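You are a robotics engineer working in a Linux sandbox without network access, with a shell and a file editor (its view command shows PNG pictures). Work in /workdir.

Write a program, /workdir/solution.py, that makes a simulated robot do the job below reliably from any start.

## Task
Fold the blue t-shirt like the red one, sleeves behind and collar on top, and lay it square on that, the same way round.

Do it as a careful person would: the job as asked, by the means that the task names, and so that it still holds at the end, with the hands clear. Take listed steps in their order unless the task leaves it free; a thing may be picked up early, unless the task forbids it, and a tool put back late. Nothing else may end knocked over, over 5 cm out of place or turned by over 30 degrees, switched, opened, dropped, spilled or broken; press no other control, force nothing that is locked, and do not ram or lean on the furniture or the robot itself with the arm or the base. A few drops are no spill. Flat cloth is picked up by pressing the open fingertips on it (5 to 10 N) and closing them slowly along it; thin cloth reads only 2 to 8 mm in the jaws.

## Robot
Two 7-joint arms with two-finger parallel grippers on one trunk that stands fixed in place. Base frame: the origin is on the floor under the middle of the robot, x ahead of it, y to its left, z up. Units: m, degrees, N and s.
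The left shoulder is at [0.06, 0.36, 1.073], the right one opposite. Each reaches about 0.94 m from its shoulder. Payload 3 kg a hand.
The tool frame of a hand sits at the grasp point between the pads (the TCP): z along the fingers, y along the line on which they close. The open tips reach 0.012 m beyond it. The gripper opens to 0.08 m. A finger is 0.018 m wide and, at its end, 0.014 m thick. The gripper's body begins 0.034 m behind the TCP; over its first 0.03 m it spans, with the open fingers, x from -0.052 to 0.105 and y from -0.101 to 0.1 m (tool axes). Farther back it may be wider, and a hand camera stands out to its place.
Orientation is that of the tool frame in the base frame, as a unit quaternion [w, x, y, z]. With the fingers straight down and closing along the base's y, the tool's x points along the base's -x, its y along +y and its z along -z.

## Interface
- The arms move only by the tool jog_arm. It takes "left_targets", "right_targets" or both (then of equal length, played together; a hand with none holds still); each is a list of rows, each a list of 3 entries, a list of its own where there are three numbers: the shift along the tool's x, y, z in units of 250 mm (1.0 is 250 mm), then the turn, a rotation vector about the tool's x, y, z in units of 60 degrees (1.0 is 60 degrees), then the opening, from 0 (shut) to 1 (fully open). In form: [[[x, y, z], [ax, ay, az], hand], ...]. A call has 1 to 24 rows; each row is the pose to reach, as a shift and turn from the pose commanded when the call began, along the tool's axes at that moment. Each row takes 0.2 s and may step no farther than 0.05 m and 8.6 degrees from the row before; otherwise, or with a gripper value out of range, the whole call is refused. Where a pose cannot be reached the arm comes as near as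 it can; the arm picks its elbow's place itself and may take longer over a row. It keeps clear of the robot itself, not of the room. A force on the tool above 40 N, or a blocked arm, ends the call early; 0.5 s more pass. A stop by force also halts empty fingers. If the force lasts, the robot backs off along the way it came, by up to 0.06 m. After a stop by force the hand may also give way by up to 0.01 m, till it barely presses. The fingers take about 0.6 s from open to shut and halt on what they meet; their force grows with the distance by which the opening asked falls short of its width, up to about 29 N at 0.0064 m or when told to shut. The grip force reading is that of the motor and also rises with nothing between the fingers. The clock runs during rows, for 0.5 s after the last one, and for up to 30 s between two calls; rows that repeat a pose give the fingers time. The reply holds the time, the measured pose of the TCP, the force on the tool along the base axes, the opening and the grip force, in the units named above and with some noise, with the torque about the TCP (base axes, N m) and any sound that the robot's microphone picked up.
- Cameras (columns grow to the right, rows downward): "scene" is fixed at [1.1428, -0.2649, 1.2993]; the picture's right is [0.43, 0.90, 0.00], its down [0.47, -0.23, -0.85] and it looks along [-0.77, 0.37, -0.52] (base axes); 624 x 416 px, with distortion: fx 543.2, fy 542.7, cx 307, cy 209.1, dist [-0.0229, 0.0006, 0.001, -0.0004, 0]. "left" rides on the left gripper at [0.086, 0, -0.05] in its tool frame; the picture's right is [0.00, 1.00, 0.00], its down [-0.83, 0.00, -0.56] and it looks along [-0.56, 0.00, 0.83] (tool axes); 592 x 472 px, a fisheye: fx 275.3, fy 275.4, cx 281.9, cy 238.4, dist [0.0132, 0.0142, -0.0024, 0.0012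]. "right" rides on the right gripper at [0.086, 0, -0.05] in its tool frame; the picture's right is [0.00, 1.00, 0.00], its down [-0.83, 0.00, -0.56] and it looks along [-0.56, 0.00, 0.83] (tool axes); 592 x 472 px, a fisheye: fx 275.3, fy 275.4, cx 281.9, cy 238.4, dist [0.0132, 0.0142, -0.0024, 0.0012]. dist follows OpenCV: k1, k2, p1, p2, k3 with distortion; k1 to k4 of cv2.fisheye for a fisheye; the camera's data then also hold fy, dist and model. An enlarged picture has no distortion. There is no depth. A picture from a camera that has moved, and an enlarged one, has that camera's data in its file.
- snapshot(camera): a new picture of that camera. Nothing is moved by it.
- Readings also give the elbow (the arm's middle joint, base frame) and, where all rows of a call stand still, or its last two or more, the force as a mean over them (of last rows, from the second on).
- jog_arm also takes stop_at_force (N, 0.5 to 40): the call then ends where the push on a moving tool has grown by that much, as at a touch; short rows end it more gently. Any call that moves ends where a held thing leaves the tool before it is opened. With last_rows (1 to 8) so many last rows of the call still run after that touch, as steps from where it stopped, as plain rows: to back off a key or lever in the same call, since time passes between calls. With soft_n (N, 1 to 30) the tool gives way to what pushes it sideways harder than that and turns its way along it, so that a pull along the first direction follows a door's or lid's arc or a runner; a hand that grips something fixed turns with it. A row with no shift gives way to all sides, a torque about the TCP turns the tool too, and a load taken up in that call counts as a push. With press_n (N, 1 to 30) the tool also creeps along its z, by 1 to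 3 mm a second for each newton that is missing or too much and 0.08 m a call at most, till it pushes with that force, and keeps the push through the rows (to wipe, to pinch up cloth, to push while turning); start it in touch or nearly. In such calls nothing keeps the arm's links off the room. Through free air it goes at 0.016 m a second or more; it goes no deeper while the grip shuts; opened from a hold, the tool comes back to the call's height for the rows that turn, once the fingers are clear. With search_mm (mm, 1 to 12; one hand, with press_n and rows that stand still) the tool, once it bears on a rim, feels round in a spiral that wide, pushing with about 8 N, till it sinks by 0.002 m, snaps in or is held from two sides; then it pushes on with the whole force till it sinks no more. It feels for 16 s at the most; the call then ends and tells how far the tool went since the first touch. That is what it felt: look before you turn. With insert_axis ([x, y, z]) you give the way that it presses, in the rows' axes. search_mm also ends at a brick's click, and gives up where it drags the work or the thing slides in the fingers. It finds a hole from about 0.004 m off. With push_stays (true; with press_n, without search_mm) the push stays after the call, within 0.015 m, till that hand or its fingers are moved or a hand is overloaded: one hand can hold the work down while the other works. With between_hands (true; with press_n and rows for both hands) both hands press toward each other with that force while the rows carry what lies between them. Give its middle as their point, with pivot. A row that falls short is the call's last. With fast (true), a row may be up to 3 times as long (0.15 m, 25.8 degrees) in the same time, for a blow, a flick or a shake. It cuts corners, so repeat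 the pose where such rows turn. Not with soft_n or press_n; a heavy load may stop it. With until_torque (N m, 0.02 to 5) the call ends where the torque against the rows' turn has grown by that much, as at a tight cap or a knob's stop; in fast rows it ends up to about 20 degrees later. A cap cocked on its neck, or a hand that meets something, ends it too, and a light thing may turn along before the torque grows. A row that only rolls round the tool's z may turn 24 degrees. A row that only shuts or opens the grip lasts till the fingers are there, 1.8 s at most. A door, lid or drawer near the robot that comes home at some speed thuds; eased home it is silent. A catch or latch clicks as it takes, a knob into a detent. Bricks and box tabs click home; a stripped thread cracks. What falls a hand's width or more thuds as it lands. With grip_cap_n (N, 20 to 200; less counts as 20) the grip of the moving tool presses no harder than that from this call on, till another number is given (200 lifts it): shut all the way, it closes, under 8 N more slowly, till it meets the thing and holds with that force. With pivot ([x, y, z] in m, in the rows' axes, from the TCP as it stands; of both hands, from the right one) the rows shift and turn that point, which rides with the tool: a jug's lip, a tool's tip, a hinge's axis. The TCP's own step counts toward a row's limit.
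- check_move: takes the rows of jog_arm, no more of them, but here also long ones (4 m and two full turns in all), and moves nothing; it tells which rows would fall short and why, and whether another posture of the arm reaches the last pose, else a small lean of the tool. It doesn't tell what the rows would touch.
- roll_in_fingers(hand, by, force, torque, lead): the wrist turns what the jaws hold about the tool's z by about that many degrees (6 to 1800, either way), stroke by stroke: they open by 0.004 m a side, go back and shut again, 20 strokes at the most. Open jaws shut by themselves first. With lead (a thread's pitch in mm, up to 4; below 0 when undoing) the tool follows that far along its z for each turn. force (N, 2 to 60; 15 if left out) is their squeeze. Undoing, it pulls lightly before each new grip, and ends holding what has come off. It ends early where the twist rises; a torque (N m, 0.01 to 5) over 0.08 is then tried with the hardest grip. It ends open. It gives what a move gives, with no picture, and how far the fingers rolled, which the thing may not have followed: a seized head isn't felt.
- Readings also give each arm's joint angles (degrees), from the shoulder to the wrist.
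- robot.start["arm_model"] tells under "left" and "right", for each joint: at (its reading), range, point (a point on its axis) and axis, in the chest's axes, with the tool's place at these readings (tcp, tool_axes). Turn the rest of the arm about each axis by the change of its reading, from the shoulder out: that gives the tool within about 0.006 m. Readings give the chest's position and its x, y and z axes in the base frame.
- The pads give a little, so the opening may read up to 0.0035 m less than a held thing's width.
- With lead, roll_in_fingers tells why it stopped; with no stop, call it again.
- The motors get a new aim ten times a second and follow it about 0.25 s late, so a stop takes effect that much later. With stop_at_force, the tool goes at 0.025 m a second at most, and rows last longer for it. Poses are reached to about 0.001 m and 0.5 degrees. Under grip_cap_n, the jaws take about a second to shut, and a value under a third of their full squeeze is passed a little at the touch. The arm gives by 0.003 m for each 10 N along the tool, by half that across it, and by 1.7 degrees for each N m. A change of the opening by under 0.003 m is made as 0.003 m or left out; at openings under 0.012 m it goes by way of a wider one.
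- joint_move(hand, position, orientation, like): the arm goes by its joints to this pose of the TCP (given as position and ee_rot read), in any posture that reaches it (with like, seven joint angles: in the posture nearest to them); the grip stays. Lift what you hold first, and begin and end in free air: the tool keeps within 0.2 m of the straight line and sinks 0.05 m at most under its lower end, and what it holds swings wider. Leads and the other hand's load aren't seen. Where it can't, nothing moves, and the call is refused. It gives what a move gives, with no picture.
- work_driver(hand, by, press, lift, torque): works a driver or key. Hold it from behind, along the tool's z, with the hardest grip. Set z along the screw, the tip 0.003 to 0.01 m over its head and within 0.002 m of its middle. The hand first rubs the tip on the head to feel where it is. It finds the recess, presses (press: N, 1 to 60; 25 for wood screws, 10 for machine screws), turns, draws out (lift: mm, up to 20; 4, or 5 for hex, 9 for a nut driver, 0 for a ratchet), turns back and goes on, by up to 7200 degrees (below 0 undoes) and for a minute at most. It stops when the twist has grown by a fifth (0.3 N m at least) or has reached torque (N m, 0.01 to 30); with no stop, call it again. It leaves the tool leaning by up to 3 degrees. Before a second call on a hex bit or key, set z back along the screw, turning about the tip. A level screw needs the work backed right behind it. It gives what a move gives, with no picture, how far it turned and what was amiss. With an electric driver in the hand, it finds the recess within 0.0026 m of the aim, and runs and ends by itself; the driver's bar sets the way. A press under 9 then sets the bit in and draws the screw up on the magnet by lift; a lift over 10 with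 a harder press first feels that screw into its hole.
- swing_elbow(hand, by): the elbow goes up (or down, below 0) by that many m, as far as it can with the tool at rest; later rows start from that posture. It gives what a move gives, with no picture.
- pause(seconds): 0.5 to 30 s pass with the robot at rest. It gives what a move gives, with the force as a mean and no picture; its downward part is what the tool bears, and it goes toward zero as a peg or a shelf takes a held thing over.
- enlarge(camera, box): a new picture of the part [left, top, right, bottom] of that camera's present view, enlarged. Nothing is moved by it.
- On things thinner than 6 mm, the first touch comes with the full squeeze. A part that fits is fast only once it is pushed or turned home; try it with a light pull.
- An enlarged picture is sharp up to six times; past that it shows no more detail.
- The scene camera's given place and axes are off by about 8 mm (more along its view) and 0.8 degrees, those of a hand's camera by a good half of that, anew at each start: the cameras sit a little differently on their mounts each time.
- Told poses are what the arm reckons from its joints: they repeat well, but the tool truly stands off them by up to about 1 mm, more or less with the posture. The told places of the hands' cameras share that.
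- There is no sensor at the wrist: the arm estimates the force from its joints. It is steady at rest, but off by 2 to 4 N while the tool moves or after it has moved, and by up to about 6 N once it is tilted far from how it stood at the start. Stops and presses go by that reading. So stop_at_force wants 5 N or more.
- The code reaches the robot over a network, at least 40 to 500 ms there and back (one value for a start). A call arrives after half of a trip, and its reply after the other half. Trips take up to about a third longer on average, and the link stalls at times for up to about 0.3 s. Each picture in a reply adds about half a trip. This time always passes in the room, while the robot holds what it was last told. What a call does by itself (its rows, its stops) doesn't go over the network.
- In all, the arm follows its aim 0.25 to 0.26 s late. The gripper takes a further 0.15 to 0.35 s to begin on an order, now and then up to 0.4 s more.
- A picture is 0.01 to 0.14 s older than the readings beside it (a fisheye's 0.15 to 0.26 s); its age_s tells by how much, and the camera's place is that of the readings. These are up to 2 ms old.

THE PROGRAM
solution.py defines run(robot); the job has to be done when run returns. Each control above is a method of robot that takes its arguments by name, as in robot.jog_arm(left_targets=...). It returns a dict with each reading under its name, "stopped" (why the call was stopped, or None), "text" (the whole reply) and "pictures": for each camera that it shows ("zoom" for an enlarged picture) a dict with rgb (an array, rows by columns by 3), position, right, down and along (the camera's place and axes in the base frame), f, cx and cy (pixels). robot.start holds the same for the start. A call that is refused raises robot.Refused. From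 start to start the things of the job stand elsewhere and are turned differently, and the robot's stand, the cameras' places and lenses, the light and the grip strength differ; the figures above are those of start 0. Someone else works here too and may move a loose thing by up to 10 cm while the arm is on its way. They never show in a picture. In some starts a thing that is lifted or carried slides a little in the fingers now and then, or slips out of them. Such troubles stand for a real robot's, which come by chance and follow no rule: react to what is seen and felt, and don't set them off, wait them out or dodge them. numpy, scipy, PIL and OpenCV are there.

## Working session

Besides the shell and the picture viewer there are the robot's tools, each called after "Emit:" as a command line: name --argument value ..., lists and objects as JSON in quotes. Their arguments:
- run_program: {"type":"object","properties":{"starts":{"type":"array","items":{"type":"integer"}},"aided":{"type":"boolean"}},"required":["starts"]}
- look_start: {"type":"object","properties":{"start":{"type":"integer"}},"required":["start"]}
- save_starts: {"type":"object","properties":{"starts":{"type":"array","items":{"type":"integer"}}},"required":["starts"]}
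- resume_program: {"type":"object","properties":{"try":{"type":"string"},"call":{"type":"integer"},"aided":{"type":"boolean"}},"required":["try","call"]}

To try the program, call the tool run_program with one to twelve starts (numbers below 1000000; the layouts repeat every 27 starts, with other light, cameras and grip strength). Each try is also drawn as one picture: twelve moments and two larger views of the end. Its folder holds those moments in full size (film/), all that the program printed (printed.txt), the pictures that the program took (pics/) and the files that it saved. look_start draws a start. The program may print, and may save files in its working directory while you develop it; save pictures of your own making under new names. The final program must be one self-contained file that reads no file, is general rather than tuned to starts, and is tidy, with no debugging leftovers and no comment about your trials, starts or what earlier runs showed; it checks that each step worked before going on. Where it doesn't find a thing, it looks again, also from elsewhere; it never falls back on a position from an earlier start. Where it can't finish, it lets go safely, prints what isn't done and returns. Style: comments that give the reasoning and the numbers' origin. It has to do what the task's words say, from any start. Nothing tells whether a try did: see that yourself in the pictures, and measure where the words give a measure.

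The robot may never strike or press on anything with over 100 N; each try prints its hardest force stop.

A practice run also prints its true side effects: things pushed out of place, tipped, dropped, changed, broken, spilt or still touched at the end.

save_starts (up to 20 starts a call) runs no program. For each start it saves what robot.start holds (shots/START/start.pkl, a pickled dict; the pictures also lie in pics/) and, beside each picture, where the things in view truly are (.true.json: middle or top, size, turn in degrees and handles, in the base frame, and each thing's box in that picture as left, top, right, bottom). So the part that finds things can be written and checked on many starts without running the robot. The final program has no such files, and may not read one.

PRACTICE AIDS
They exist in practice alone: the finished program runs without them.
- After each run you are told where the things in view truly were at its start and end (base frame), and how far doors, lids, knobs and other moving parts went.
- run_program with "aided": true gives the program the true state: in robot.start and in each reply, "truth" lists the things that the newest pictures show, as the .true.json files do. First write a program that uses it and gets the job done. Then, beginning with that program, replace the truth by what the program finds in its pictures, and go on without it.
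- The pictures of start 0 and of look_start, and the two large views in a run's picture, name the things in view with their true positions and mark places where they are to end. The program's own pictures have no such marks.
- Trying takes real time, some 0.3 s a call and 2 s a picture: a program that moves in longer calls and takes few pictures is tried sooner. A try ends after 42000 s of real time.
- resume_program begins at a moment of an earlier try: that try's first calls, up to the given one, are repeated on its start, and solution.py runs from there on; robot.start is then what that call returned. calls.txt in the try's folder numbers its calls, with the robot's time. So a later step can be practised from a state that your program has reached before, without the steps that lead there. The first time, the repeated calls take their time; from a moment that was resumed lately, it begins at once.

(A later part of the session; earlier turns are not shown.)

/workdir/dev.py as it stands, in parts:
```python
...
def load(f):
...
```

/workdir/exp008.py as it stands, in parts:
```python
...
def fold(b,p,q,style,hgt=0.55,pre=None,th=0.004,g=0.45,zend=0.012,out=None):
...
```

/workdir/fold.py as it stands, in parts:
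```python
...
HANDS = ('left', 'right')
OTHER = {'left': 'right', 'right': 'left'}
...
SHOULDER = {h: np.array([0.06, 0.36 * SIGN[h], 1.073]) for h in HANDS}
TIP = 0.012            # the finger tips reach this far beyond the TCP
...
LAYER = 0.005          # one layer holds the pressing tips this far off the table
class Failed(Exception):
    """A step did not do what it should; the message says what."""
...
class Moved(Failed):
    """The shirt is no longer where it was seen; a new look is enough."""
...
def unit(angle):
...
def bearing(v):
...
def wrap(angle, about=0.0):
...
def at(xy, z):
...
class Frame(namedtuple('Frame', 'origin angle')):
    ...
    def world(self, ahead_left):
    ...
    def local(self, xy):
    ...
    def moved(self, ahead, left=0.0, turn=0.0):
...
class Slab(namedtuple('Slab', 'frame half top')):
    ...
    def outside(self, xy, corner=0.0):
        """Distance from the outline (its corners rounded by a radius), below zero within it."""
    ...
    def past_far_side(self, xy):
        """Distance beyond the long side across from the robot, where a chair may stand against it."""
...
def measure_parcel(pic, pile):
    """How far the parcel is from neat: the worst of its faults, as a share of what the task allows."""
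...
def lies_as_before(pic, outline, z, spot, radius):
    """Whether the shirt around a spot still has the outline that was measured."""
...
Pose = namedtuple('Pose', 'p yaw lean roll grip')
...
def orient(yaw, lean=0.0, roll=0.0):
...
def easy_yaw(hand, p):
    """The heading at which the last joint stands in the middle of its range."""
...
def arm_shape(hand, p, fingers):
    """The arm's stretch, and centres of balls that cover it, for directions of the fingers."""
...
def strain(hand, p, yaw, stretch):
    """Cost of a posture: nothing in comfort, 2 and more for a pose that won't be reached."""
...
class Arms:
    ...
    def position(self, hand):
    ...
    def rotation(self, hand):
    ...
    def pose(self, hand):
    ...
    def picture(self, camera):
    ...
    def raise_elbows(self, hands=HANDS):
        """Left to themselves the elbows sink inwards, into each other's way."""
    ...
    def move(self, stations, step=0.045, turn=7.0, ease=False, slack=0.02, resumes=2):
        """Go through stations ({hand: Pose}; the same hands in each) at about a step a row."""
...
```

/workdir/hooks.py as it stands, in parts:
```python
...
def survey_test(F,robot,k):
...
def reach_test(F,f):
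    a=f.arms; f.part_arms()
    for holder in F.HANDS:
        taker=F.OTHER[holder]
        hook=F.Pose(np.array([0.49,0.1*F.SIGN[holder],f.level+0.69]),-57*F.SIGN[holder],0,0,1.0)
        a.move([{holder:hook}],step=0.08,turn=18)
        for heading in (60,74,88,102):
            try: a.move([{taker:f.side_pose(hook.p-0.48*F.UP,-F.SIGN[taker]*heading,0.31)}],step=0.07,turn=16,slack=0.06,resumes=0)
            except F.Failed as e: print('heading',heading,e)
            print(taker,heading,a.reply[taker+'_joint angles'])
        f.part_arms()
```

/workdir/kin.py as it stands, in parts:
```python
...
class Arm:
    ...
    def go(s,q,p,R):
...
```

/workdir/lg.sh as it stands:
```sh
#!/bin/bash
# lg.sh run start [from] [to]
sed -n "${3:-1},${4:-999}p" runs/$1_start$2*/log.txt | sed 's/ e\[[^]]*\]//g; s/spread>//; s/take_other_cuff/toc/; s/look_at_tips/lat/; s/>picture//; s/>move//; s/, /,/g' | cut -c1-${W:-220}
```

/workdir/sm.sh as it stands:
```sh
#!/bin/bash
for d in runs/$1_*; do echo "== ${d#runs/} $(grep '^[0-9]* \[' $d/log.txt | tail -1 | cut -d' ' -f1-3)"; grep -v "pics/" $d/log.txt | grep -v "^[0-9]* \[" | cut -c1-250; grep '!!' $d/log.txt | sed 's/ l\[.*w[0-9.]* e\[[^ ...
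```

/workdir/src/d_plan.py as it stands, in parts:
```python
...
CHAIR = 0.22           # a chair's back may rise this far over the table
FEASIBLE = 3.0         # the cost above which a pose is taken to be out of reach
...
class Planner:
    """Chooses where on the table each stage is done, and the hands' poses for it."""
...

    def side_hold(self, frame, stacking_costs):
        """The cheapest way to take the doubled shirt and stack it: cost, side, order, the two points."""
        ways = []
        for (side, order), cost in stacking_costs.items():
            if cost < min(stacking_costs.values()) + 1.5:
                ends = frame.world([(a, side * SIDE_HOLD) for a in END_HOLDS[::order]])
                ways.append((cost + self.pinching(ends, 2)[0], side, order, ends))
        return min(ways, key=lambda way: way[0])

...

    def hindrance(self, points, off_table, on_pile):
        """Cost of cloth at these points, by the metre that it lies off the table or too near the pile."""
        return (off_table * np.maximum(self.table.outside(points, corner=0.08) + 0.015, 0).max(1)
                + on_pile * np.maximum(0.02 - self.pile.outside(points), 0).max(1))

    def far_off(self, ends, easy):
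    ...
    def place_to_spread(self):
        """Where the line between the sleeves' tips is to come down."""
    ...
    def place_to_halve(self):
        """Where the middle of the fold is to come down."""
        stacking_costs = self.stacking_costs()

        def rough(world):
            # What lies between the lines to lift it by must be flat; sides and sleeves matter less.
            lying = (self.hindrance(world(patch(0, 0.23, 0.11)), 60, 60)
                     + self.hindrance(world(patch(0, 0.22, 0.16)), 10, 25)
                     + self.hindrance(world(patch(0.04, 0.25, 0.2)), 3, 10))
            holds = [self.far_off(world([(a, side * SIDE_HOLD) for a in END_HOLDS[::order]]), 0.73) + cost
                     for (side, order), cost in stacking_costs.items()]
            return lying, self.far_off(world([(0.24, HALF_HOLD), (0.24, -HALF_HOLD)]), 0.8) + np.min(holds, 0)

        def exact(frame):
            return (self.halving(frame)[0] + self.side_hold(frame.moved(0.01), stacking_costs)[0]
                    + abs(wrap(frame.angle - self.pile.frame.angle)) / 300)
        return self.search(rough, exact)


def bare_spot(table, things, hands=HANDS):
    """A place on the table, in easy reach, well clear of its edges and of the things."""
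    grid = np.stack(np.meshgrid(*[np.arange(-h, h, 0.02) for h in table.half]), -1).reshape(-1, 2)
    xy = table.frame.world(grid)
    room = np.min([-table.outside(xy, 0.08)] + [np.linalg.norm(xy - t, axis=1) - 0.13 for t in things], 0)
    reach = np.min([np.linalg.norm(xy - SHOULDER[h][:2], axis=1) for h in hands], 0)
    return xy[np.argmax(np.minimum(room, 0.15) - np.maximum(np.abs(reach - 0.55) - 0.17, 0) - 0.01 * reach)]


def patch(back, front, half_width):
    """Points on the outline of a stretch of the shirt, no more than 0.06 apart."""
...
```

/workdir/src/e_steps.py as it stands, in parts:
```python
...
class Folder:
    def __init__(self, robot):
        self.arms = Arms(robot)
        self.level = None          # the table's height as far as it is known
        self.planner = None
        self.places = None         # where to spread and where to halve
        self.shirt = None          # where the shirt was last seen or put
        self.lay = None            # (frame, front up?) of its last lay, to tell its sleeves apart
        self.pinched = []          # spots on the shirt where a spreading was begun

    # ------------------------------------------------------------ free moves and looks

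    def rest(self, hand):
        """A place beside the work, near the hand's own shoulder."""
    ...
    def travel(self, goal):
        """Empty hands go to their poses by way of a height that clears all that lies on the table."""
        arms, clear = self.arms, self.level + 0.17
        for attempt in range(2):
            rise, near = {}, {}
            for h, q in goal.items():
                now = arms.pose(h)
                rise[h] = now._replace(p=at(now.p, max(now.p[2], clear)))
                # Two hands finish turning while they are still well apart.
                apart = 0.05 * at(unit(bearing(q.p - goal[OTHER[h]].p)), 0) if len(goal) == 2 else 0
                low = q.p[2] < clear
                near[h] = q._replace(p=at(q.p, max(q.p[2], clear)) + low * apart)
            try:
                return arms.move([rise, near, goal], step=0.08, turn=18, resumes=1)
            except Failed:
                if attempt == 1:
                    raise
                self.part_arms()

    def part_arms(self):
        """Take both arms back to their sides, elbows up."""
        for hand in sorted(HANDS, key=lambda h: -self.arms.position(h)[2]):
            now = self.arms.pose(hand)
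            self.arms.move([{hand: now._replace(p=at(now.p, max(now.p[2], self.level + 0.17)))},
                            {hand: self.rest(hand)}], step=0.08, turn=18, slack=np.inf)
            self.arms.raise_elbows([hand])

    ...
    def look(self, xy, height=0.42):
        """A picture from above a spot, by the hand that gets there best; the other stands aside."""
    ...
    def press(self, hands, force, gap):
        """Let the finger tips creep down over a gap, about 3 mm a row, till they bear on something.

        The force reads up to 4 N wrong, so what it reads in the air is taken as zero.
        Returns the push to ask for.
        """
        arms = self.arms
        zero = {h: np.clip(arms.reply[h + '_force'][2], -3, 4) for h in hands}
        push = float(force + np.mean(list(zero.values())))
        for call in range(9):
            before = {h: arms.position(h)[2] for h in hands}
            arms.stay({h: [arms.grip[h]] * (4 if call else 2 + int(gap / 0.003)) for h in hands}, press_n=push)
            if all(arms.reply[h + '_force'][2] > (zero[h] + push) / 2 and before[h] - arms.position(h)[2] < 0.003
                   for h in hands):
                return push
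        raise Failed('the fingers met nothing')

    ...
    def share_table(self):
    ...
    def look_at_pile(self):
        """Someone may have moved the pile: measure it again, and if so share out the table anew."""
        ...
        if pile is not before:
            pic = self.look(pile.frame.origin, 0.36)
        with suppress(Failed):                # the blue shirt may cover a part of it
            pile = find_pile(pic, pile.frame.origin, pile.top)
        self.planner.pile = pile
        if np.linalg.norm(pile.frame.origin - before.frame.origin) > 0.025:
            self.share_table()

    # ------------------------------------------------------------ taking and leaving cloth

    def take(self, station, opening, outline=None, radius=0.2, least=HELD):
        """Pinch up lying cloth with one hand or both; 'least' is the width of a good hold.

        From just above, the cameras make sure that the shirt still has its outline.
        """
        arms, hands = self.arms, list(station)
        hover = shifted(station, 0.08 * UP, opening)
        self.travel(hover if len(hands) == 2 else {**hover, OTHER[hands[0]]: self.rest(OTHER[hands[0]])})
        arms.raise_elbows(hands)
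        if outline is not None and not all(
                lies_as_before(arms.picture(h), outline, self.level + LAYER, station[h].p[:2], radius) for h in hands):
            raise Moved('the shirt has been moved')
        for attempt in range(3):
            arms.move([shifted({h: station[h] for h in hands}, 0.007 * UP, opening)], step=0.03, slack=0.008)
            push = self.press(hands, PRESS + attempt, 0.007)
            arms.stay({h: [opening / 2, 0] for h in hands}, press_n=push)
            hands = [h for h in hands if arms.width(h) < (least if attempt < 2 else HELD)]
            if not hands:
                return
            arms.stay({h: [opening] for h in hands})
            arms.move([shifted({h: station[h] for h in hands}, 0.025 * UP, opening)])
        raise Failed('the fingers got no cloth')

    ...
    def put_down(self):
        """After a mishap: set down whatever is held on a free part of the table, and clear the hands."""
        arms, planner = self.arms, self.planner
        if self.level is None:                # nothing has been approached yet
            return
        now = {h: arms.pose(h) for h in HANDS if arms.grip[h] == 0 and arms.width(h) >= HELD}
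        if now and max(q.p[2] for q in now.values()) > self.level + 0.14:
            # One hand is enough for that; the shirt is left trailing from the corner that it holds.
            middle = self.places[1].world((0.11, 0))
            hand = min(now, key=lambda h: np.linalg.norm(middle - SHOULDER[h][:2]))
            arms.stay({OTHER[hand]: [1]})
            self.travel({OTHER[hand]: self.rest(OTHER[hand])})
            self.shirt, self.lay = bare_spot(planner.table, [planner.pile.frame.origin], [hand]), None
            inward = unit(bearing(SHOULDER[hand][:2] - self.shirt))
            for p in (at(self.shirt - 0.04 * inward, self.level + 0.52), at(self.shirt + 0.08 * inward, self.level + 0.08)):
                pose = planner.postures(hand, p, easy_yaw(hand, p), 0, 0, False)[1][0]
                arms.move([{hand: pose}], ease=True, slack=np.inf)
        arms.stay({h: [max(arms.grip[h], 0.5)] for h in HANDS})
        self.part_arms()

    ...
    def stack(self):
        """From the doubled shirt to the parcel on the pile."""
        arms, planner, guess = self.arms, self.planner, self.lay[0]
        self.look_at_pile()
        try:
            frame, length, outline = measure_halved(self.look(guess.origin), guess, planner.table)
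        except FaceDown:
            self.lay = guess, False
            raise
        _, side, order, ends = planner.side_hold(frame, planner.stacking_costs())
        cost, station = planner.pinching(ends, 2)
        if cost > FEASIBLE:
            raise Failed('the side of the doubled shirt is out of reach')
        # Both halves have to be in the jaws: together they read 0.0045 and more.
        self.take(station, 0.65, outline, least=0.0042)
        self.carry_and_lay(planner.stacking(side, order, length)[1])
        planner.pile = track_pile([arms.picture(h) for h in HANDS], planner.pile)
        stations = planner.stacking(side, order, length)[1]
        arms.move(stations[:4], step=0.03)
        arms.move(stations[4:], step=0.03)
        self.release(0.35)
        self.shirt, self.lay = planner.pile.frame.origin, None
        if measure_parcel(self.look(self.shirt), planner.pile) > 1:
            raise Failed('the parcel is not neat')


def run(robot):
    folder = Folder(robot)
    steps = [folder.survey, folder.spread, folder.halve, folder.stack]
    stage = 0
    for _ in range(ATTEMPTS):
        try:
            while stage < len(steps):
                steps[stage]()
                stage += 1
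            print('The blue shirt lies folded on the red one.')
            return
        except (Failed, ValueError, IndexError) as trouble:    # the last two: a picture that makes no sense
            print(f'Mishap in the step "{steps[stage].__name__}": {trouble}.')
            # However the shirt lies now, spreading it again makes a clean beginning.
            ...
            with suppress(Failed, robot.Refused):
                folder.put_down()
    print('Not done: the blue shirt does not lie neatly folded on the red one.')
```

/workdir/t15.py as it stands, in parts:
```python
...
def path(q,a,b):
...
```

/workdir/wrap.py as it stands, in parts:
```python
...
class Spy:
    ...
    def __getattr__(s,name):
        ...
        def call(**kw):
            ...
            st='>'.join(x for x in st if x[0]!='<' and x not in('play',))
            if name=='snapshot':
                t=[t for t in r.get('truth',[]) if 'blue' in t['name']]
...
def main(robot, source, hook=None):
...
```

```bash
cd /workdir && python3 - <<'EOF'
def sub(f,*pairs):
    s=open(f).read()
    for a,b in pairs:
        assert s.count(a)==1,(f,a,s.count(a)); s=s.replace(a,b)
    open(f,'w').write(s)
sub('src/d_plan.py',
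("""    def side_hold(self, frame, stacking_costs):""",
'''    def slid(self, shift):
        return self.pile._replace(frame=self.pile.frame.moved(0, shift))

    def pile_shift(self):
        """How far to its left the pile has to be slid for both hands to reach it; mostly not at all."""
        for shift in sorted(0.02 * np.arange(-16, 17), key=abs):
            pile = self.slid(shift)
            if (min(Planner(self.table, pile).stacking_costs().values()) < (1.2 if shift else FEASIBLE)
                    and self.table.outside(pile.frame.origin) < (-0.12 if shift else 0)):
                return shift
        return 0.0

    def pushing(self, shift, slant):
        """Hand and poses (clear of the pile, then at the end) to slide it sideways with the open fingers.

        The tips stand either side of the pile's middle, so it can't turn; the slant keeps the
        gripper's body off a shirt that lies on top.
        """
        way, frame = np.sign(shift), self.pile.frame
        touch, along = -way * (self.pile.half[1] + TIP), 0.02 * np.sign(frame.local(np.zeros(2))[0])
        places = [at(frame.world((along, touch + y)), self.table.top + 0.035) for y in (-0.025 * way, shift)]
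        ways = []
        for hand, flip in product(HANDS, (1, -1)):
            yaw, lean = frame.angle + 90 * way * flip, slant * flip
            cost = max(strain(hand, p, yaw, arm_shape(hand, p, orient(yaw, lean)[:, 2])[0])
                       + abs(wrap(yaw - easy_yaw(hand, p))) / 300 for p in places)
            ways.append((cost, hand, [Pose(p, yaw, lean, 0, 1.0) for p in places]))
        return min(ways, key=lambda way: way[0])[1:]

    def side_hold(self, frame, stacking_costs):'''),
("""    def hindrance(self, points, off_table, on_pile):
        \"\"\"Cost of cloth at these points, by the metre that it lies off the table or too near the pile.\"\"\"
        return (off_table * np.maximum(self.table.outside(points, corner=0.08) + 0.015, 0).max(1)
                + on_pile * np.maximum(0.02 - self.pile.outside(points), 0).max(1))
""","""    def hindrance(self, points, off_table, on_pile, shift=0.0):
        \"\"\"Cost of cloth at these points, by the metre that it lies off the table or in the pile's way.\"\"\"
        swept = self.slid(shift / 2)._replace(half=self.pile.half + (0, abs(shift) / 2))
        return (off_table * np.maximum(self.table.outside(points, corner=0.08) + 0.015, 0).max(1)
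                + on_pile * np.maximum(0.02 - swept.outside(points), 0).max(1))
"""),
("""        stacking_costs = self.stacking_costs()

        def rough""","""        shift = self.pile_shift()
        stacking_costs = Planner(self.table, self.slid(shift)).stacking_costs()

        def rough"""),
("patch(0, 0.23, 0.11)), 60, 60)","patch(0, 0.23, 0.11)), 60, 60, shift)"),
("patch(0, 0.22, 0.16)), 10, 25)","patch(0, 0.22, 0.16)), 10, 25, shift)"),
("patch(0.04, 0.25, 0.2)), 3, 10))","patch(0.04, 0.25, 0.2)), 3, 10, shift))"),
("""    room = np.min([-table.outside(xy, 0.08)] + [np.linalg.norm(xy - t, axis=1) - 0.13 for t in things], 0)
""","""    room = np.min([-table.outside(xy, 0.08), -table.past_far_side(xy) - 0.1]
                  + [np.linalg.norm(xy - t, axis=1) - 0.13 for t in things], 0)
"""))
sub('src/e_steps.py',
("""        self.pinched = []          # spots on the shirt where a spreading was begun
""","""        self.pinched = []          # spots on the shirt where a spreading was begun
        self.alarmed = False       # whether the last look before a pinch found the shirt moved
        self.home = None           # where the pile belongs, while it is slid aside
"""),
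("arms, clear = self.arms, self.level + 0.17","arms, clear = self.arms, self.level + CHAIR"),
("""                return arms.move([rise, near, goal], step=0.08, turn=18, resumes=1)
""","""                arms.move([rise, near], step=0.08, turn=18, resumes=1)
                if any(q.p[2] < clear for q in goal.values()):
                    arms.move([goal], step=0.02, resumes=1)    # slowly enough for a harmless force stop
                return
"""),
("max(now.p[2], self.level + 0.17)))},","max(now.p[2], self.level + CHAIR)))},"),
("for call in range(9):","for call in range(12):"),
("""    # ------------------------------------------------------------ taking and leaving cloth
""",'''    def slide_pile(self, shift, slant):
        """Push the pile to its left (or right, below zero); it slides as a whole, with about 1 N."""
        arms, planner = self.arms, self.planner
        hand, (start, end) = planner.pushing(shift, slant)
        self.travel({hand: start, OTHER[hand]: self.rest(OTHER[hand])})
        arms.move([{hand: end}], step=0.015, slack=np.inf)
        now, way = arms.pose(hand), at(unit(bearing(end.p - start.p)), 0)
        planner.pile = planner.slid(np.sign(shift) * max(abs(shift) - (end.p - now.p) @ way, 0))
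        arms.move([{hand: now._replace(p=now.p - 0.025 * way)}], slack=np.inf)

    def return_pile(self):
        """Put the pile back where it stood, if it was slid aside."""
        if self.home is None:
            return
        for _ in range(3):
            self.look_at_pile()
            shift = self.planner.pile.frame.local(self.home)[1]
            if abs(shift) < 0.015:
                self.home = None
                return self.share_table()
            self.slide_pile(shift, 28)
        raise Failed('the pile did not go back to its place')

    # ------------------------------------------------------------ taking and leaving cloth
'''),
("""        if outline is not None and not all(
                lies_as_before(arms.picture(h), outline, self.level + LAYER, station[h].p[:2], radius) for h in hands):
            raise Moved('the shirt has been moved')
""","""        # Folds that stand tall seem to move with the viewpoint, so a second alarm in a row isn't believed.
        self.alarmed = outline is not None and not self.alarmed and not all(
            lies_as_before(arms.picture(h), outline, self.level + LAYER, station[h].p[:2], radius) for h in hands)
        if self.alarmed:
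            raise Moved('the shirt has been moved')
"""),
("""            self.shirt, self.lay = bare_spot(planner.table, [planner.pile.frame.origin], [hand]), None
            inward = unit(bearing(SHOULDER[hand][:2] - self.shirt))
            for p in (at(self.shirt - 0.04 * inward, self.level + 0.52), at(self.shirt + 0.08 * inward, self.level + 0.08)):
""","""            arms.raise_elbows()
            taken = [planner.pile.frame.origin] + [self.home] * (self.home is not None)
            self.shirt, self.lay = bare_spot(planner.table, taken, [hand]), None
            inward = unit(bearing(SHOULDER[hand][:2] - self.shirt))
            for p in (at(self.shirt - 0.07 * inward, self.level + 0.52), at(self.shirt + 0.12 * inward, self.level + 0.06)):
"""),
("""        _, side, order, ends = planner.side_hold(frame, planner.stacking_costs())
""","""        if shift := planner.pile_shift():
            if self.home is None:
                self.home = planner.pile.frame.origin
            self.slide_pile(shift, 0)
            self.look_at_pile()
        _, side, order, ends = planner.side_hold(frame, planner.stacking_costs())
"""),
("""        self.shirt, self.lay = planner.pile.frame.origin, None
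        if measure_parcel(self.look(self.shirt), planner.pile) > 1:
""","""        self.shirt, self.lay = planner.pile.frame.origin, None

    def check(self):
        self.shirt = self.planner.pile.frame.origin
        if measure_parcel(self.look(self.shirt), self.planner.pile) > 1:
"""),
("steps = [folder.survey, folder.spread, folder.halve, folder.stack]","steps = [folder.survey, folder.spread, folder.halve, folder.stack, folder.return_pile, folder.check]"),
("""                folder.put_down()
""","""                folder.put_down()
                if stage == 1:
                    folder.return_pile()
"""))
EOF
python3 t14.py 7 3 19; python3 - <<'EOF'
import dev,pickle,sys,numpy as np
F=dev.F; sys.modules['fold']=F
s=pickle.load(open('runs/021_start169/state.pkl','rb')); P=s['planner']; sh=P.pile_shift(); print(sh,P.pushing(sh,0)); print(P.place_to_spread(),P.place_to_halve()); Q=F.Planner(P.table,P.slid(sh)); print(Q.stacking_costs(),Q.pushing(-sh,28))
print(F.bare_spot(P.table,[Q.pile.frame.origin,P.pile.frame.origin],['right']))
S=pickle.load(open('tmp/scenes.pkl','rb'))
for k,(T,pl) in S.items(): print(k%27,F.Planner(T,pl).pile_shift(),[F.bare_spot(T,[pl.frame.origin],[h]).round(2).tolist() for h in F.HANDS],end='; ')
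EOF
```

```text
3 spread 0.00 [ 0.69 -0.11] 44 stroke 0.00 | halve 0.39 [ 0.55 -0.17] 36 stroke 0.00 pinch 0.00 1 -1 | stack [ 9.1  0.4 15.   0.2] 8.4s
7 spread 0.00 [0.78 0.02] 0 stroke 0.00 | halve 2.89 [ 0.69 -0.22] 68 stroke 0.35 pinch 25.60 -1 -1 | stack [54.  38.2 43.5 25.4] 9.4s
19 spread 1.97 [ 0.53 -0.43] 0 stroke 0.36 | halve 3.37 [ 0.47 -0.52] 68 stroke 1.53 pinch 0.96 1 -1 | stack [4.6 0.3 6.1 0.6] 8.6s
-0.22 ('left', [Pose(p=array([0.77418176, 0.53482749, 0.7665    ]), yaw=np.float64(-95.86425134143269), lean=0, roll=0, grip=1.0), Pose(p=array([0.74914965, 0.29110964, 0.7665    ]), yaw=np.float64(-95.86425134143269), lean=0, roll=0, grip=1.0)])
(np.float64(0.0), Frame(origin=array([ 0.7985, -0.0165]), angle=np.float64(0.0))) (np.float64(3.02965917974442), Frame(origin=array([ 0.6935, -0.2265]), angle=np.float64(67.5)))
{(1, 1): np.float64(22.367239628186258), (1, -1): np.float64(1.8095560337828607), (-1, 1): np.float64(14.018226813091406), (-1, -1): np.float64(1.1140838357571303)} ('left', [Pose(p=array([0.72527145, 0.05862652, 0.7665    ]), yaw=np.float64(-95.86425134143269), lean=-28, roll=0, grip=1.0), Pose(p=array([0.75030357, 0.30234438, 0.7665    ]), yaw=np.float64(-95.86425134143269), lean=-28, roll=0, grip=1.0)])
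[ 0.7335 -0.1265]
1 0.0 [[0.61, 0.01], [0.61, 0.01]]; 2 0.0 [[0.63, -0.08], [0.65, -0.1]]; 3 0.0 [[0.61, -0.07], [0.61, -0.07]]; 4 0.0 [[0.59, 0.03], [0.59, 0.03]]; 5 0.0 [[0.63, -0.0], [0.44, -0.41]]; 6 0.0 [[0.61, -0.13], [0.68, -0.14]]; 7 -0.22 [[0.73, 0.12], [0.73, -0.12]]; 8 0.0 [[0.66, 0.02], [0.66, 0.02]]; 9 0.0 [[0.58, -0.04], [0.58, -0.04]]; 10 0.0 [[0.61, 0.07], [0.61, 0.07]]; 11 0.0 [[0.63, -0.02], [0.63, -0.02]]; 12 0.0 [[0.58, 0.32], [0.74, -0.12]]; 13 0.0 [[0.62, -0.01], [0.62, -0.01]]; 14 0.0 [[0.61, -0.07], [0.61, -0.07]]; 15 0.0 [[0.37, -0.3], [0.43, -0.44]]; 16 0.0 [[0.63, -0.07], [0.63, -0.07]]; 17 0.0 [[0.63, 0.05], [0.63, 0.05]]; 18 0.0 [[0.61, -0.0], [0.63, -0.02]]; 19 0.0 [[0.37, 0.01], [0.43, -0.45]]; 20 0.0 [[0.62, 0.14], [0.59, 0.14]]; 21 0.0 [[0.62, -0.08], [0.62, -0.08]]; 22 0.0 [[0.67, -0.01], [0.7, -0.01]]; 23 0.0 [[0.64, -0.03], [0.64, -0.03]]; 24 0.0 [[0.69, -0.0], [0.69, -0.0]]; 25 0.0 [[0.68, 0.08], [0.64, 0.06]]; 26 0.0 [[0.61, -0.1], [0.64, -0.1]]; 
```

```bash
cd /workdir && python3 - <<'EOF'
s=open('src/d_plan.py').read()
s=s.replace("""                return shift
        return 0.0""","""                return shift + 0.02 * np.sign(shift)
        return 0.0""")
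open('src/d_plan.py','w').write(s)
s=open('hooks.py').read()
s=s.replace("for heading in (60,74,88,102):","for heading in (92,80,104,116,92,80,104,116):")
s+='''
def slide_test(F,f,robot):
    def red():
        r=robot.snapshot(camera='scene'); print([(t['centre'],t['yaw']) for t in r['truth'] if 'folded' in t['name']],f.planner.pile.frame)
    f.look_at_pile(); red(); f.home=f.planner.pile.frame.origin
    f.slide_pile(-0.03,0); red(); f.return_pile(); red()
    hand,(s,e)=F.Planner(f.planner.table,f.planner.slid(-0.24)).pushing(0.24,28)
    f.travel({hand:s._replace(p=s.p+0.13*F.UP)}); print(robot.check_move(**{hand+'_targets':[[((s.p-f.arms.position(hand))@f.arms.rotation(hand)/0.25).tolist(),[0,0,0],1]]})['text'])
'''
open('hooks.py','w').write(s)
open('wrap.py','w').write(open('wrap.py').read()) if False else None
s=open('wrap.py').read()
s=s.replace("            if name=='snapshot':","            if name=='check_move': return r\n            if name=='snapshot':")
open('wrap.py','w').write(s)
EOF
python3 -c "import dev"; cat > solution.py <<'EOF'
import sys
sys.path.insert(0,'/workdir')
import wrap, hooks
def hook(F,robot,k):
    f=hooks.survey_test(F,robot,k)
    if k%27==7: hooks.slide_test(F,f,robot)
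    else: hooks.reach_test(F,f)
    return True
def run(robot): wrap.main(robot,open('/workdir/fold.py').read(),hook)
EOF
python3 -c "import hooks, solution"
```

```text
(no output)
```

Emit:
run_program --starts '[115,140]' --aided true

```text
start 115: the program ran to its end; ended at 89 s after 63 calls; force stops 0; side effects: none; picture: runs/022_start115/film.png
truly, at the start (base frame, m): blue t-shirt middle [0.717, 0.09, 0.752], its own corners (two of the hem, then the upper outer ends) [[0.67, 0.06, 0.733], [0.72, 0.097, 0.732], [0.758, 0.034, 0.731], [0.658, 0.198, 0.732]], the middle of its top edge [0.758, 0.131, 0.732], 22% lying open; folded red t-shirt middle [0.781, 0.405, 0.761], turned -97.0 degrees; folded white t-shirt middle [0.787, 0.399, 0.74], turned -98.0 degrees
truly, at the end (base frame, m): blue t-shirt middle [0.717, 0.09, 0.752], its own corners (two of the hem, then the upper outer ends) [[0.67, 0.06, 0.733], [0.72, 0.097, 0.732], [0.758, 0.034, 0.731], [0.658, 0.198, 0.732]], the middle of its top edge [0.758, 0.131, 0.732], 22% lying open; folded red t-shirt middle [0.775, 0.411, 0.761], turned -96.0 degrees; folded white t-shirt middle [0.787, 0.405, 0.74], turned -98.0 degrees

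start 140: the program ran to its end; ended at 117 s after 70 calls; force stops 0; side effects: none; picture: runs/022_start140/film.png
truly, at the start (base frame, m): blue t-shirt middle [0.446, -0.419, 0.752], its own corners (two of the hem, then the upper outer ends) [[0.39, -0.421, 0.733], [0.452, -0.415, 0.732], [0.452, -0.489, 0.731], [0.45, -0.296, 0.732]], the middle of its top edge [0.502, -0.404, 0.732], 22% lying open; folded red t-shirt middle [0.445, -0.12, 0.761], turned -99.0 degrees; folded white t-shirt middle [0.451, -0.127, 0.74], turned -100.0 degrees
truly, at the end (base frame, m): blue t-shirt middle [0.446, -0.419, 0.752], its own corners (two of the hem, then the upper outer ends) [[0.39, -0.421, 0.733], [0.452, -0.415, 0.732], [0.452, -0.489, 0.731], [0.45, -0.296, 0.732]], the middle of its top edge [0.502, -0.404, 0.732], 22% lying open
```

```bash
cd /workdir && ./sm.sh 022; W=150 ./lg.sh 022 115 44 80 | grep -v pics/
```

```text
== 022_start115 62 [107] t=89.0
mounts [[3.2, -0.4, -4.5, -0.1, 0.04, 0.39], [-4.1, 1.5, 2.9, -0.43, 0.21, 0.2]]
[([0.78, 0.405, 0.761], -97.0), ([0.787, 0.399, 0.74], -98.0)] Frame(origin=array([0.77860941, 0.40748463]), angle=np.float64(-5.870262201158994))
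[([0.787, 0.399, 0.74], -98.0), ([0.775, 0.381, 0.761], -99.0)] Frame(origin=array([0.77556276, 0.37785239]), angle=np.float64(-5.870262201158994))
[([0.775, 0.411, 0.761], -96.0), ([0.787, 0.405, 0.74], -98.0)] Frame(origin=array([0.77404645, 0.4107502 ]), angle=np.float64(-5.310416698646691))
every row is in reach
== 022_start140 70 [110] t=116.7
mounts [[1.5, 2.7, -19.3, 0.21, -0.11, -0.01], [4.2, 0.2, -0.9, 0.04, 0.18, 0.33]]
right 92 [98.3, -61.5, -106.7, 141.2, 38.5, 46.6, -133.6]
right 80 [84.2, -66.9, -100.2, 159.2, 49.0, 29.2, -144.4]
right 104 [114.7, -63.8, -113.3, 120.1, 29.5, 63.4, -125.0]
right 116 [129.7, -71.2, -116.4, 96.5, 21.5, 78.5, -117.2]
right 92 [98.7, -61.3, -106.6, 141.1, 38.8, 46.9, -133.8]
right 80 [85.2, -65.7, -100.3, 158.5, 50.4, 30.2, -145.4]
right 104 [114.5, -63.8, -113.3, 120.2, 29.9, 63.2, -125.1]
right 116 [130.1, -71.1, -116.6, 96.2, 21.5, 78.7, -117.3]
left 92 [99.0, -60.9, -106.6, 140.9, 39.6, 47.4, -134.4]
left 80 [84.8, -65.6, -100.2, 158.8, 50.3, 30.0, -144.9]
left 104 [114.5, -63.5, -113.4, 120.1, 29.9, 63.4, -125.4]
left 116 [130.7, -70.1, -117.5, 96.0, 22.8, 79.3, -117.8]
left 92 [98.8, -60.8, -106.9, 141.5, 40.6, 46.9, -135.5]
left 80 [84.9, -64.7, -99.9, 158.6, 50.8, 30.9, -145.3]
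left 104 [114.9, -63.2, -113.7, 120.0, 30.4, 63.6, -125.3]
left 116 [130.5, -69.8, -117.5, 96.6, 23.2, 78.7, -118.5]
[([0.78,0.405,0.761],-97.0),([0.787,0.399,0.74],-98.0)] Frame(origin=array([0.77860941,0.40748463]),angle=np.float64(-5.870262201158994))
45 [79] t=60.2 travel n11F l[0.789,0.584,0.951] F-0.1 w0.0801 r[0.363,-0.573,1.091] F-0.2 w0.0801 
46 [80] t=62.9 travel n10 l[0.772,0.537,0.765] F0.1 w0.0801 r[0.363,-0.572,1.09] F-0.8 w0.0801 
47 [82] t=64.3 move n4 l[0.766,0.483,0.765] F-0.1 w0.0801 r[0.363,-0.572,1.09] F-0.2 w0.0801 
48 [83] t=65.2 move n1 l[0.769,0.508,0.765] F-0.8 w0.0801 r[0.363,-0.572,1.09] F-0.2 w0.0801 
[([0.787,0.399,0.74],-98.0),([0.775,0.381,0.761],-99.0)] Frame(origin=array([0.77556276,0.37785239]),angle=np.float64(-5.870262201158994))
50 [85] t=67.2 look_at_pile>look>travel n5F l[0.776,0.311,1.018] F0.7 w0.0801 r[0.363,-0.572,1.091] F0.4 w0.0801 
51 [86] t=68.3 look_at_pile>look>pause n0 l[0.777,0.31,1.017] F0.3 w0.0801 r[0.363,-0.572,1.091] F0.1 w0.0801 
53 [87] t=70.1 slide_pile>travel n1F l[0.757,0.303,0.951] F-0.4 w0.0801 r[0.364,-0.573,1.091] F-0.2 w0.0801 
54 [89] t=72.7 slide_pile>travel n10 l[0.736,0.257,0.765] F1.1 w0.0801 r[0.363,-0.572,1.09] F1.4 w0.0801 
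55 [90] t=74.0 slide_pile n4 l[0.744,0.308,0.765] F0.8 w0.0801 r[0.363,-0.572,1.09] F0.3 w0.0801 
56 [91] t=75.0 slide_pile n1 l[0.74,0.284,0.765] F0.6 w0.0801 r[0.363,-0.572,1.09] F0.1 w0.0801 
57 [92] t=76.5 look_at_pile>look>travel n4F l[0.781,0.342,1.017] F-0.8 w0.0801 r[0.363,-0.572,1.091] F-1.0 w0.0801 
58 [93] t=77.5 look_at_pile>look>pause n0 l[0.781,0.342,1.016] F0.5 w0.0801 r[0.363,-0.572,1.09] F0.0 w0.0801 
[([0.775,0.411,0.761],-96.0),([0.787,0.405,0.74],-98.0)] Frame(origin=array([0.77404645,0.4107502 ]),angle=np.float64(-5.310416698646691))
61 [106] t=87.1 move n4F l[0.721,0.047,0.952] F0.0 w0.0801 r[0.363,-0.572,1.09] F-0.4 w0.0801 
62 [107] t=89.0 move n3 l[0.719,0.043,0.895] F0.8 w0.0801 r[0.363,-0.572,1.09] F-0.8 w0.0801 
every row is in reach
```

```bash
cd /workdir && cat > t19.py <<'EOF'
import dev,pickle,sys,numpy as np
F=dev.F; sys.modules['fold']=F
from kin import Arm
d=pickle.load(open('shots/7/start.pkl','rb')); A={h:Arm(d['arm_model'][h]) for h in F.HANDS}
s=pickle.load(open('runs/021_start169/state.pkl','rb')); T,pl=s['planner'].table,s['planner'].pile
for ahead,sh in ((0,0.22),(0,0.24),(-0.04,0.2),(-0.055,0.2),(-0.05,0.22)):
    Q=F.Planner(T,pl._replace(frame=pl.frame.moved(ahead,-sh))); print(ahead,sh,np.round(list(Q.stacking_costs().values()),2))
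    for slant in (30,38,45):
        out=[]
        for a,o in ((ahead-0.02,-sh-0.02),(-0.02,0)):
            p=F.at(pl.frame.world((a,o-0.106)),T.top+0.017); yaw=pl.frame.angle-90; R=F.orient(yaw,-slant)
            q,e,an,_=A['left'].go(A['left'].at,p,R)
            out.append(f'{F.arm_shape("left",p,R[:,2])[0]:.3f} e{e:.3f} {np.degrees(q).round()}')
        print('   ',slant,*out)
print(np.degrees(A['left'].lim).T)
EOF
python3 t19.py
```

```text
0 0.22 [22.37  1.81 14.02  1.11]
    30 0.694 e0.000 [ 28.  69.   4.  56. -33.  72. -51.] 0.626 e0.000 [ 10.  55.   0.  84. -40.  51. -57.]
    38 0.708 e0.000 [ 32.  75.   1.  46. -35.  80. -51.] 0.633 e0.000 [ 14.  57.  -2.  81. -45.  57. -53.]
    45 0.721 e0.001 [ 39.  87. -18.  28. -20.  89. -57.] 0.640 e0.000 [ 17.  59.  -4.  79. -48.  62. -50.]
0 0.24 [19.69  1.37 11.63  0.95]
    30 0.703 e0.000 [ 30.  72.   4.  50. -32.  74. -51.] 0.626 e0.000 [ 10.  55.   0.  84. -40.  51. -57.]
    38 0.717 e0.000 [ 35.  82.  -1.  34. -31.  85. -53.] 0.633 e0.000 [ 14.  57.  -2.  81. -45.  57. -53.]
    45 0.731 e0.007 [ 44.  89. -31.  27.  -6.  89. -58.] 0.640 e0.000 [ 17.  59.  -4.  79. -48.  62. -50.]
-0.04 0.2 [19.64  1.45 10.57  0.65]
    30 0.650 e0.000 [ 26.  58.   6.  76. -36.  64. -45.] 0.626 e0.000 [ 10.  55.   0.  84. -40.  51. -57.]
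    38 0.664 e0.000 [ 29.  62.   4.  70. -39.  72. -43.] 0.633 e0.000 [ 14.  57.  -2.  81. -45.  57. -53.]
    45 0.677 e0.000 [ 32.  66.   2.  64. -42.  79. -43.] 0.640 e0.000 [ 17.  59.  -4.  79. -48.  62. -50.]
-0.055 0.2 [17.64  1.09  9.22  0.62]
    30 0.637 e0.000 [ 26.  56.   6.  81. -37.  62. -43.] 0.626 e0.000 [ 10.  55.   0.  84. -40.  51. -57.]
    38 0.651 e0.000 [ 29.  59.   4.  75. -40.  70. -41.] 0.633 e0.000 [ 14.  57.  -2.  81. -45.  57. -53.]
    45 0.664 e0.000 [ 32.  63.   3.  70. -42.  77. -41.] 0.640 e0.000 [ 17.  59.  -4.  79. -48.  62. -50.]
-0.05 0.22 [15.48  1.34  8.01  0.6 ]
    30 0.650 e0.000 [ 27.  58.   6.  76. -36.  65. -44.] 0.626 e0.000 [ 10.  55.   0.  84. -40.  51. -57.]
    38 0.665 e0.000 [ 31.  62.   4.  70. -39.  73. -42.] 0.633 e0.000 [ 14.  57.  -2.  81. -45.  57. -53.]
    45 0.679 e0.000 [ 34.  66.   3.  64. -41.  80. -42.] 0.640 e0.000 [ 17.  59.  -4.  79. -48.  62. -50.]
[[-164.  -99. -164.    6. -164.  -33. -209.]
 [ 164.   99.  164.  174.  164.  179.  119.]]
```

```bash
cd /workdir && wc -l src/*.py && cat solution.py && cat src/a_head.py && cat hooks.py
```

```text
  100 src/a_head.py
  467 src/b_vision.py
  138 src/c_arms.py
  228 src/d_plan.py
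  488 src/e_steps.py
 1421 total
import sys
sys.path.insert(0,'/workdir')
import wrap, hooks
def hook(F,robot,k):
    f=hooks.survey_test(F,robot,k)
    if k%27==7: hooks.slide_test(F,f,robot)
    else: hooks.reach_test(F,f)
    return True
def run(robot): wrap.main(robot,open('/workdir/fold.py').read(),hook)
"""Fold the blue t-shirt like the red one and lay it on the pile.

Cloth slides on the table, so every fold is made in the air, by gravity:
  1. spread: take a cuff, find the other cuff on the hanging shirt, pull the
     two apart and lay the shirt down with its front up;
  2. halve: lift it by the line half way between collar and hem and lay it down
     doubled, collar half on top;
  3. stack: lift it by the line that becomes one side of the parcel, so that this
     side's sleeve falls behind, and lay it on the pile with a stroke out and back
     that leaves the other side and sleeve underneath.
Every stage is measured from above before the next one is begun.
Lengths are in m, angles in degrees, in the base frame unless said otherwise.
"""
from collections import namedtuple
from contextlib import suppress
from itertools import combinations, product

import cv2
import numpy as np
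from scipy.ndimage import gaussian_filter, maximum_filter
from scipy.optimize import least_squares
from scipy.signal import find_peaks
from scipy.spatial.transform import Rotation

HANDS = ('left', 'right')
OTHER = {'left': 'right', 'right': 'left'}
SIGN = {'left': 1, 'right': -1}
SHOULDER = {h: np.array([0.06, 0.36 * SIGN[h], 1.073]) for h in HANDS}
TIP = 0.012            # the finger tips reach this far beyond the TCP
UP = np.array([0.0, 0.0, 1.0])

# The shirt, measured lying flat.
BODY = 0.315           # width
CUFF = 0.092           # length of a sleeve's open end
SPAN = 0.48            # between the sleeves' tips
DISC = 0.077           # diameter of the orange print on the centre line of the front
CREASE = 0.05          # half way from collar to hem lies this far below the print's middle
NECK = 0.104           # the collar's seam dips to this far above the print's middle
LAYER = 0.005          # one layer holds the pressing tips this far off the table


class Failed(Exception):
    """A step did not do what it should; the message says what."""


class FaceDown(Failed):
    """The shirt lies flat, but shows its back."""


class Moved(Failed):
    """The shirt is no longer where it was seen; a new look is enough."""


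# ---------------------------------------------------------------- plane geometry

def unit(angle):
    return np.array([np.cos(np.radians(angle)), np.sin(np.radians(angle))])


def bearing(v):
    return float(np.degrees(np.arctan2(v[1], v[0])))


def wrap(angle, about=0.0):
    return (angle - about + 180) % 360 - 180 + about


def at(xy, z):
    return np.array([xy[0], xy[1], z])


class Frame(namedtuple('Frame', 'origin angle')):
    """Axes on the table. On a shirt, 'ahead' is towards the collar."""

    def axes(self):
        return np.array([unit(self.angle), unit(self.angle + 90)])

    def world(self, ahead_left):
        return self.origin + np.asarray(ahead_left, float) @ self.axes()

    def local(self, xy):
        return (np.asarray(xy)[..., :2] - self.origin) @ self.axes().T

    def moved(self, ahead, left=0.0, turn=0.0):
        return Frame(self.world((ahead, left)), self.angle + turn)


class Slab(namedtuple('Slab', 'frame half top')):
    """A level rectangle: the table top or the top of the pile."""

    def outside(self, xy, corner=0.0):
        """Distance from the outline (its corners rounded by a radius), below zero within it."""
        d = np.abs(self.frame.local(xy)) - self.half + corner
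        return np.linalg.norm(np.maximum(d, 0), axis=-1) + np.minimum(d.max(-1), 0) - corner

    def past_far_side(self, xy):
        """Distance beyond the long side across from the robot, where a chair may stand against it."""
        k = self.half.argmin()
        return -np.sign(self.frame.local(np.zeros(2))[k]) * self.frame.local(xy)[..., k] - self.half[k]

import numpy as np
def once(F,name,after):
    orig=getattr(F.Folder,name); st={'n':0}
    def g(self,*a,**k):
        r=orig(self,*a,**k); st['n']+=1
        after(self,st['n'])
        return r
    setattr(F.Folder,name,g)
def inject(F,what):
    def fail(self,n):
        if n==1: raise F.Failed('INJECTED '+what)
    if what in('spread','halve','stack'): once(F,what,fail)
    if what in('slip_halve','slip_stack'):
        def slip(self,n):
            if n==(1 if what=='slip_halve' else 2):
                h='left' if what=='slip_halve' else 'right'
                self.arms.stay({h:[0.6]}); self.arms.pause(1); self.arms.stay({h:[0]}); self.check_hold()
        once(F,'carry_and_lay',slip)
    if what=='drop':
        def drop(self,n):
            if n==1:
                h=[h for h in F.HANDS if self.arms.grip[h]==0][0]
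                raise F.Failed('INJECTED while hanging')
        once(F,'hang',drop)
    if what=='wrong':
        def setlay(self,n):
            if n==1: self.lay=(self.lay[0],False); raise F.Failed('INJECTED wrong side')
        once(F,'spread',setlay)
def push_test(F,robot,f):
    a=f.arms; pile=f.planner.pile
    print('pile',pile)
    def red():
        r=robot.snapshot(camera='scene'); print([t for t in r['truth'] if 'blue' not in t['name']])
    red()
    yaw=pile.frame.angle-90
    P=lambda y,z,lean:F.Pose(F.at(pile.frame.world((0,y)),f.level+z),yaw,lean,0,1.0)
    f.travel({'left':P(0.125,0.022,0),'right':f.rest('right')})
    a.picture('left')
    for y in (0.10,0.07):
        a.move([{'left':P(y,0.022,0)}],step=0.01,slack=0.01); print(a.reply['left_force'])
    a.picture('left'); red()
    a.move([{'left':P(0.04,0.022,0)}],step=0.012,slack=0.01); print(a.reply['left_force'])
    a.picture('left'); red()
    a.move([{'left':P(0.06,0.022,0)}],step=0.012,slack=0.01)
    f.part_arms()
def survey_test(F,robot,k):
    import pickle
    f=F.Folder(robot); a=f.arms; pics=[]
    orig=a.picture
    def pic(c):
        p=orig(c); pics.append((c,p)); return p
    a.picture=pic
    try: f.survey()
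    except F.Failed as e: print('survey failed',e); f.part_arms()
    pickle.dump((pics,a.mounts,f.level),open('pics.pkl','wb'))
    return f
def reach_test(F,f):
    a=f.arms; f.part_arms()
    for holder in F.HANDS:
        taker=F.OTHER[holder]
        hook=F.Pose(np.array([0.49,0.1*F.SIGN[holder],f.level+0.69]),-57*F.SIGN[holder],0,0,1.0)
        a.move([{holder:hook}],step=0.08,turn=18)
        for heading in (92,80,104,116,92,80,104,116):
            try: a.move([{taker:f.side_pose(hook.p-0.48*F.UP,-F.SIGN[taker]*heading,0.31)}],step=0.07,turn=16,slack=0.06,resumes=0)
            except F.Failed as e: print('heading',heading,e)
            print(taker,heading,a.reply[taker+'_joint angles'])
        f.part_arms()

def slide_test(F,f,robot):
    def red():
        r=robot.snapshot(camera='scene'); print([(t['centre'],t['yaw']) for t in r['truth'] if 'folded' in t['name']],f.planner.pile.frame)
    f.look_at_pile(); red(); f.home=f.planner.pile.frame.origin
    f.slide_pile(-0.03,0); red(); f.return_pile(); red()
    hand,(s,e)=F.Planner(f.planner.table,f.planner.slid(-0.24)).pushing(0.24,28)
    f.travel({hand:s._replace(p=s.p+0.13*F.UP)}); print(robot.check_move(**{hand+'_targets':[[((s.p-f.arms.position(hand))@f.arms.rotation(hand)/0.25).tolist(),[0,0,0],1]]})['text'])
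```

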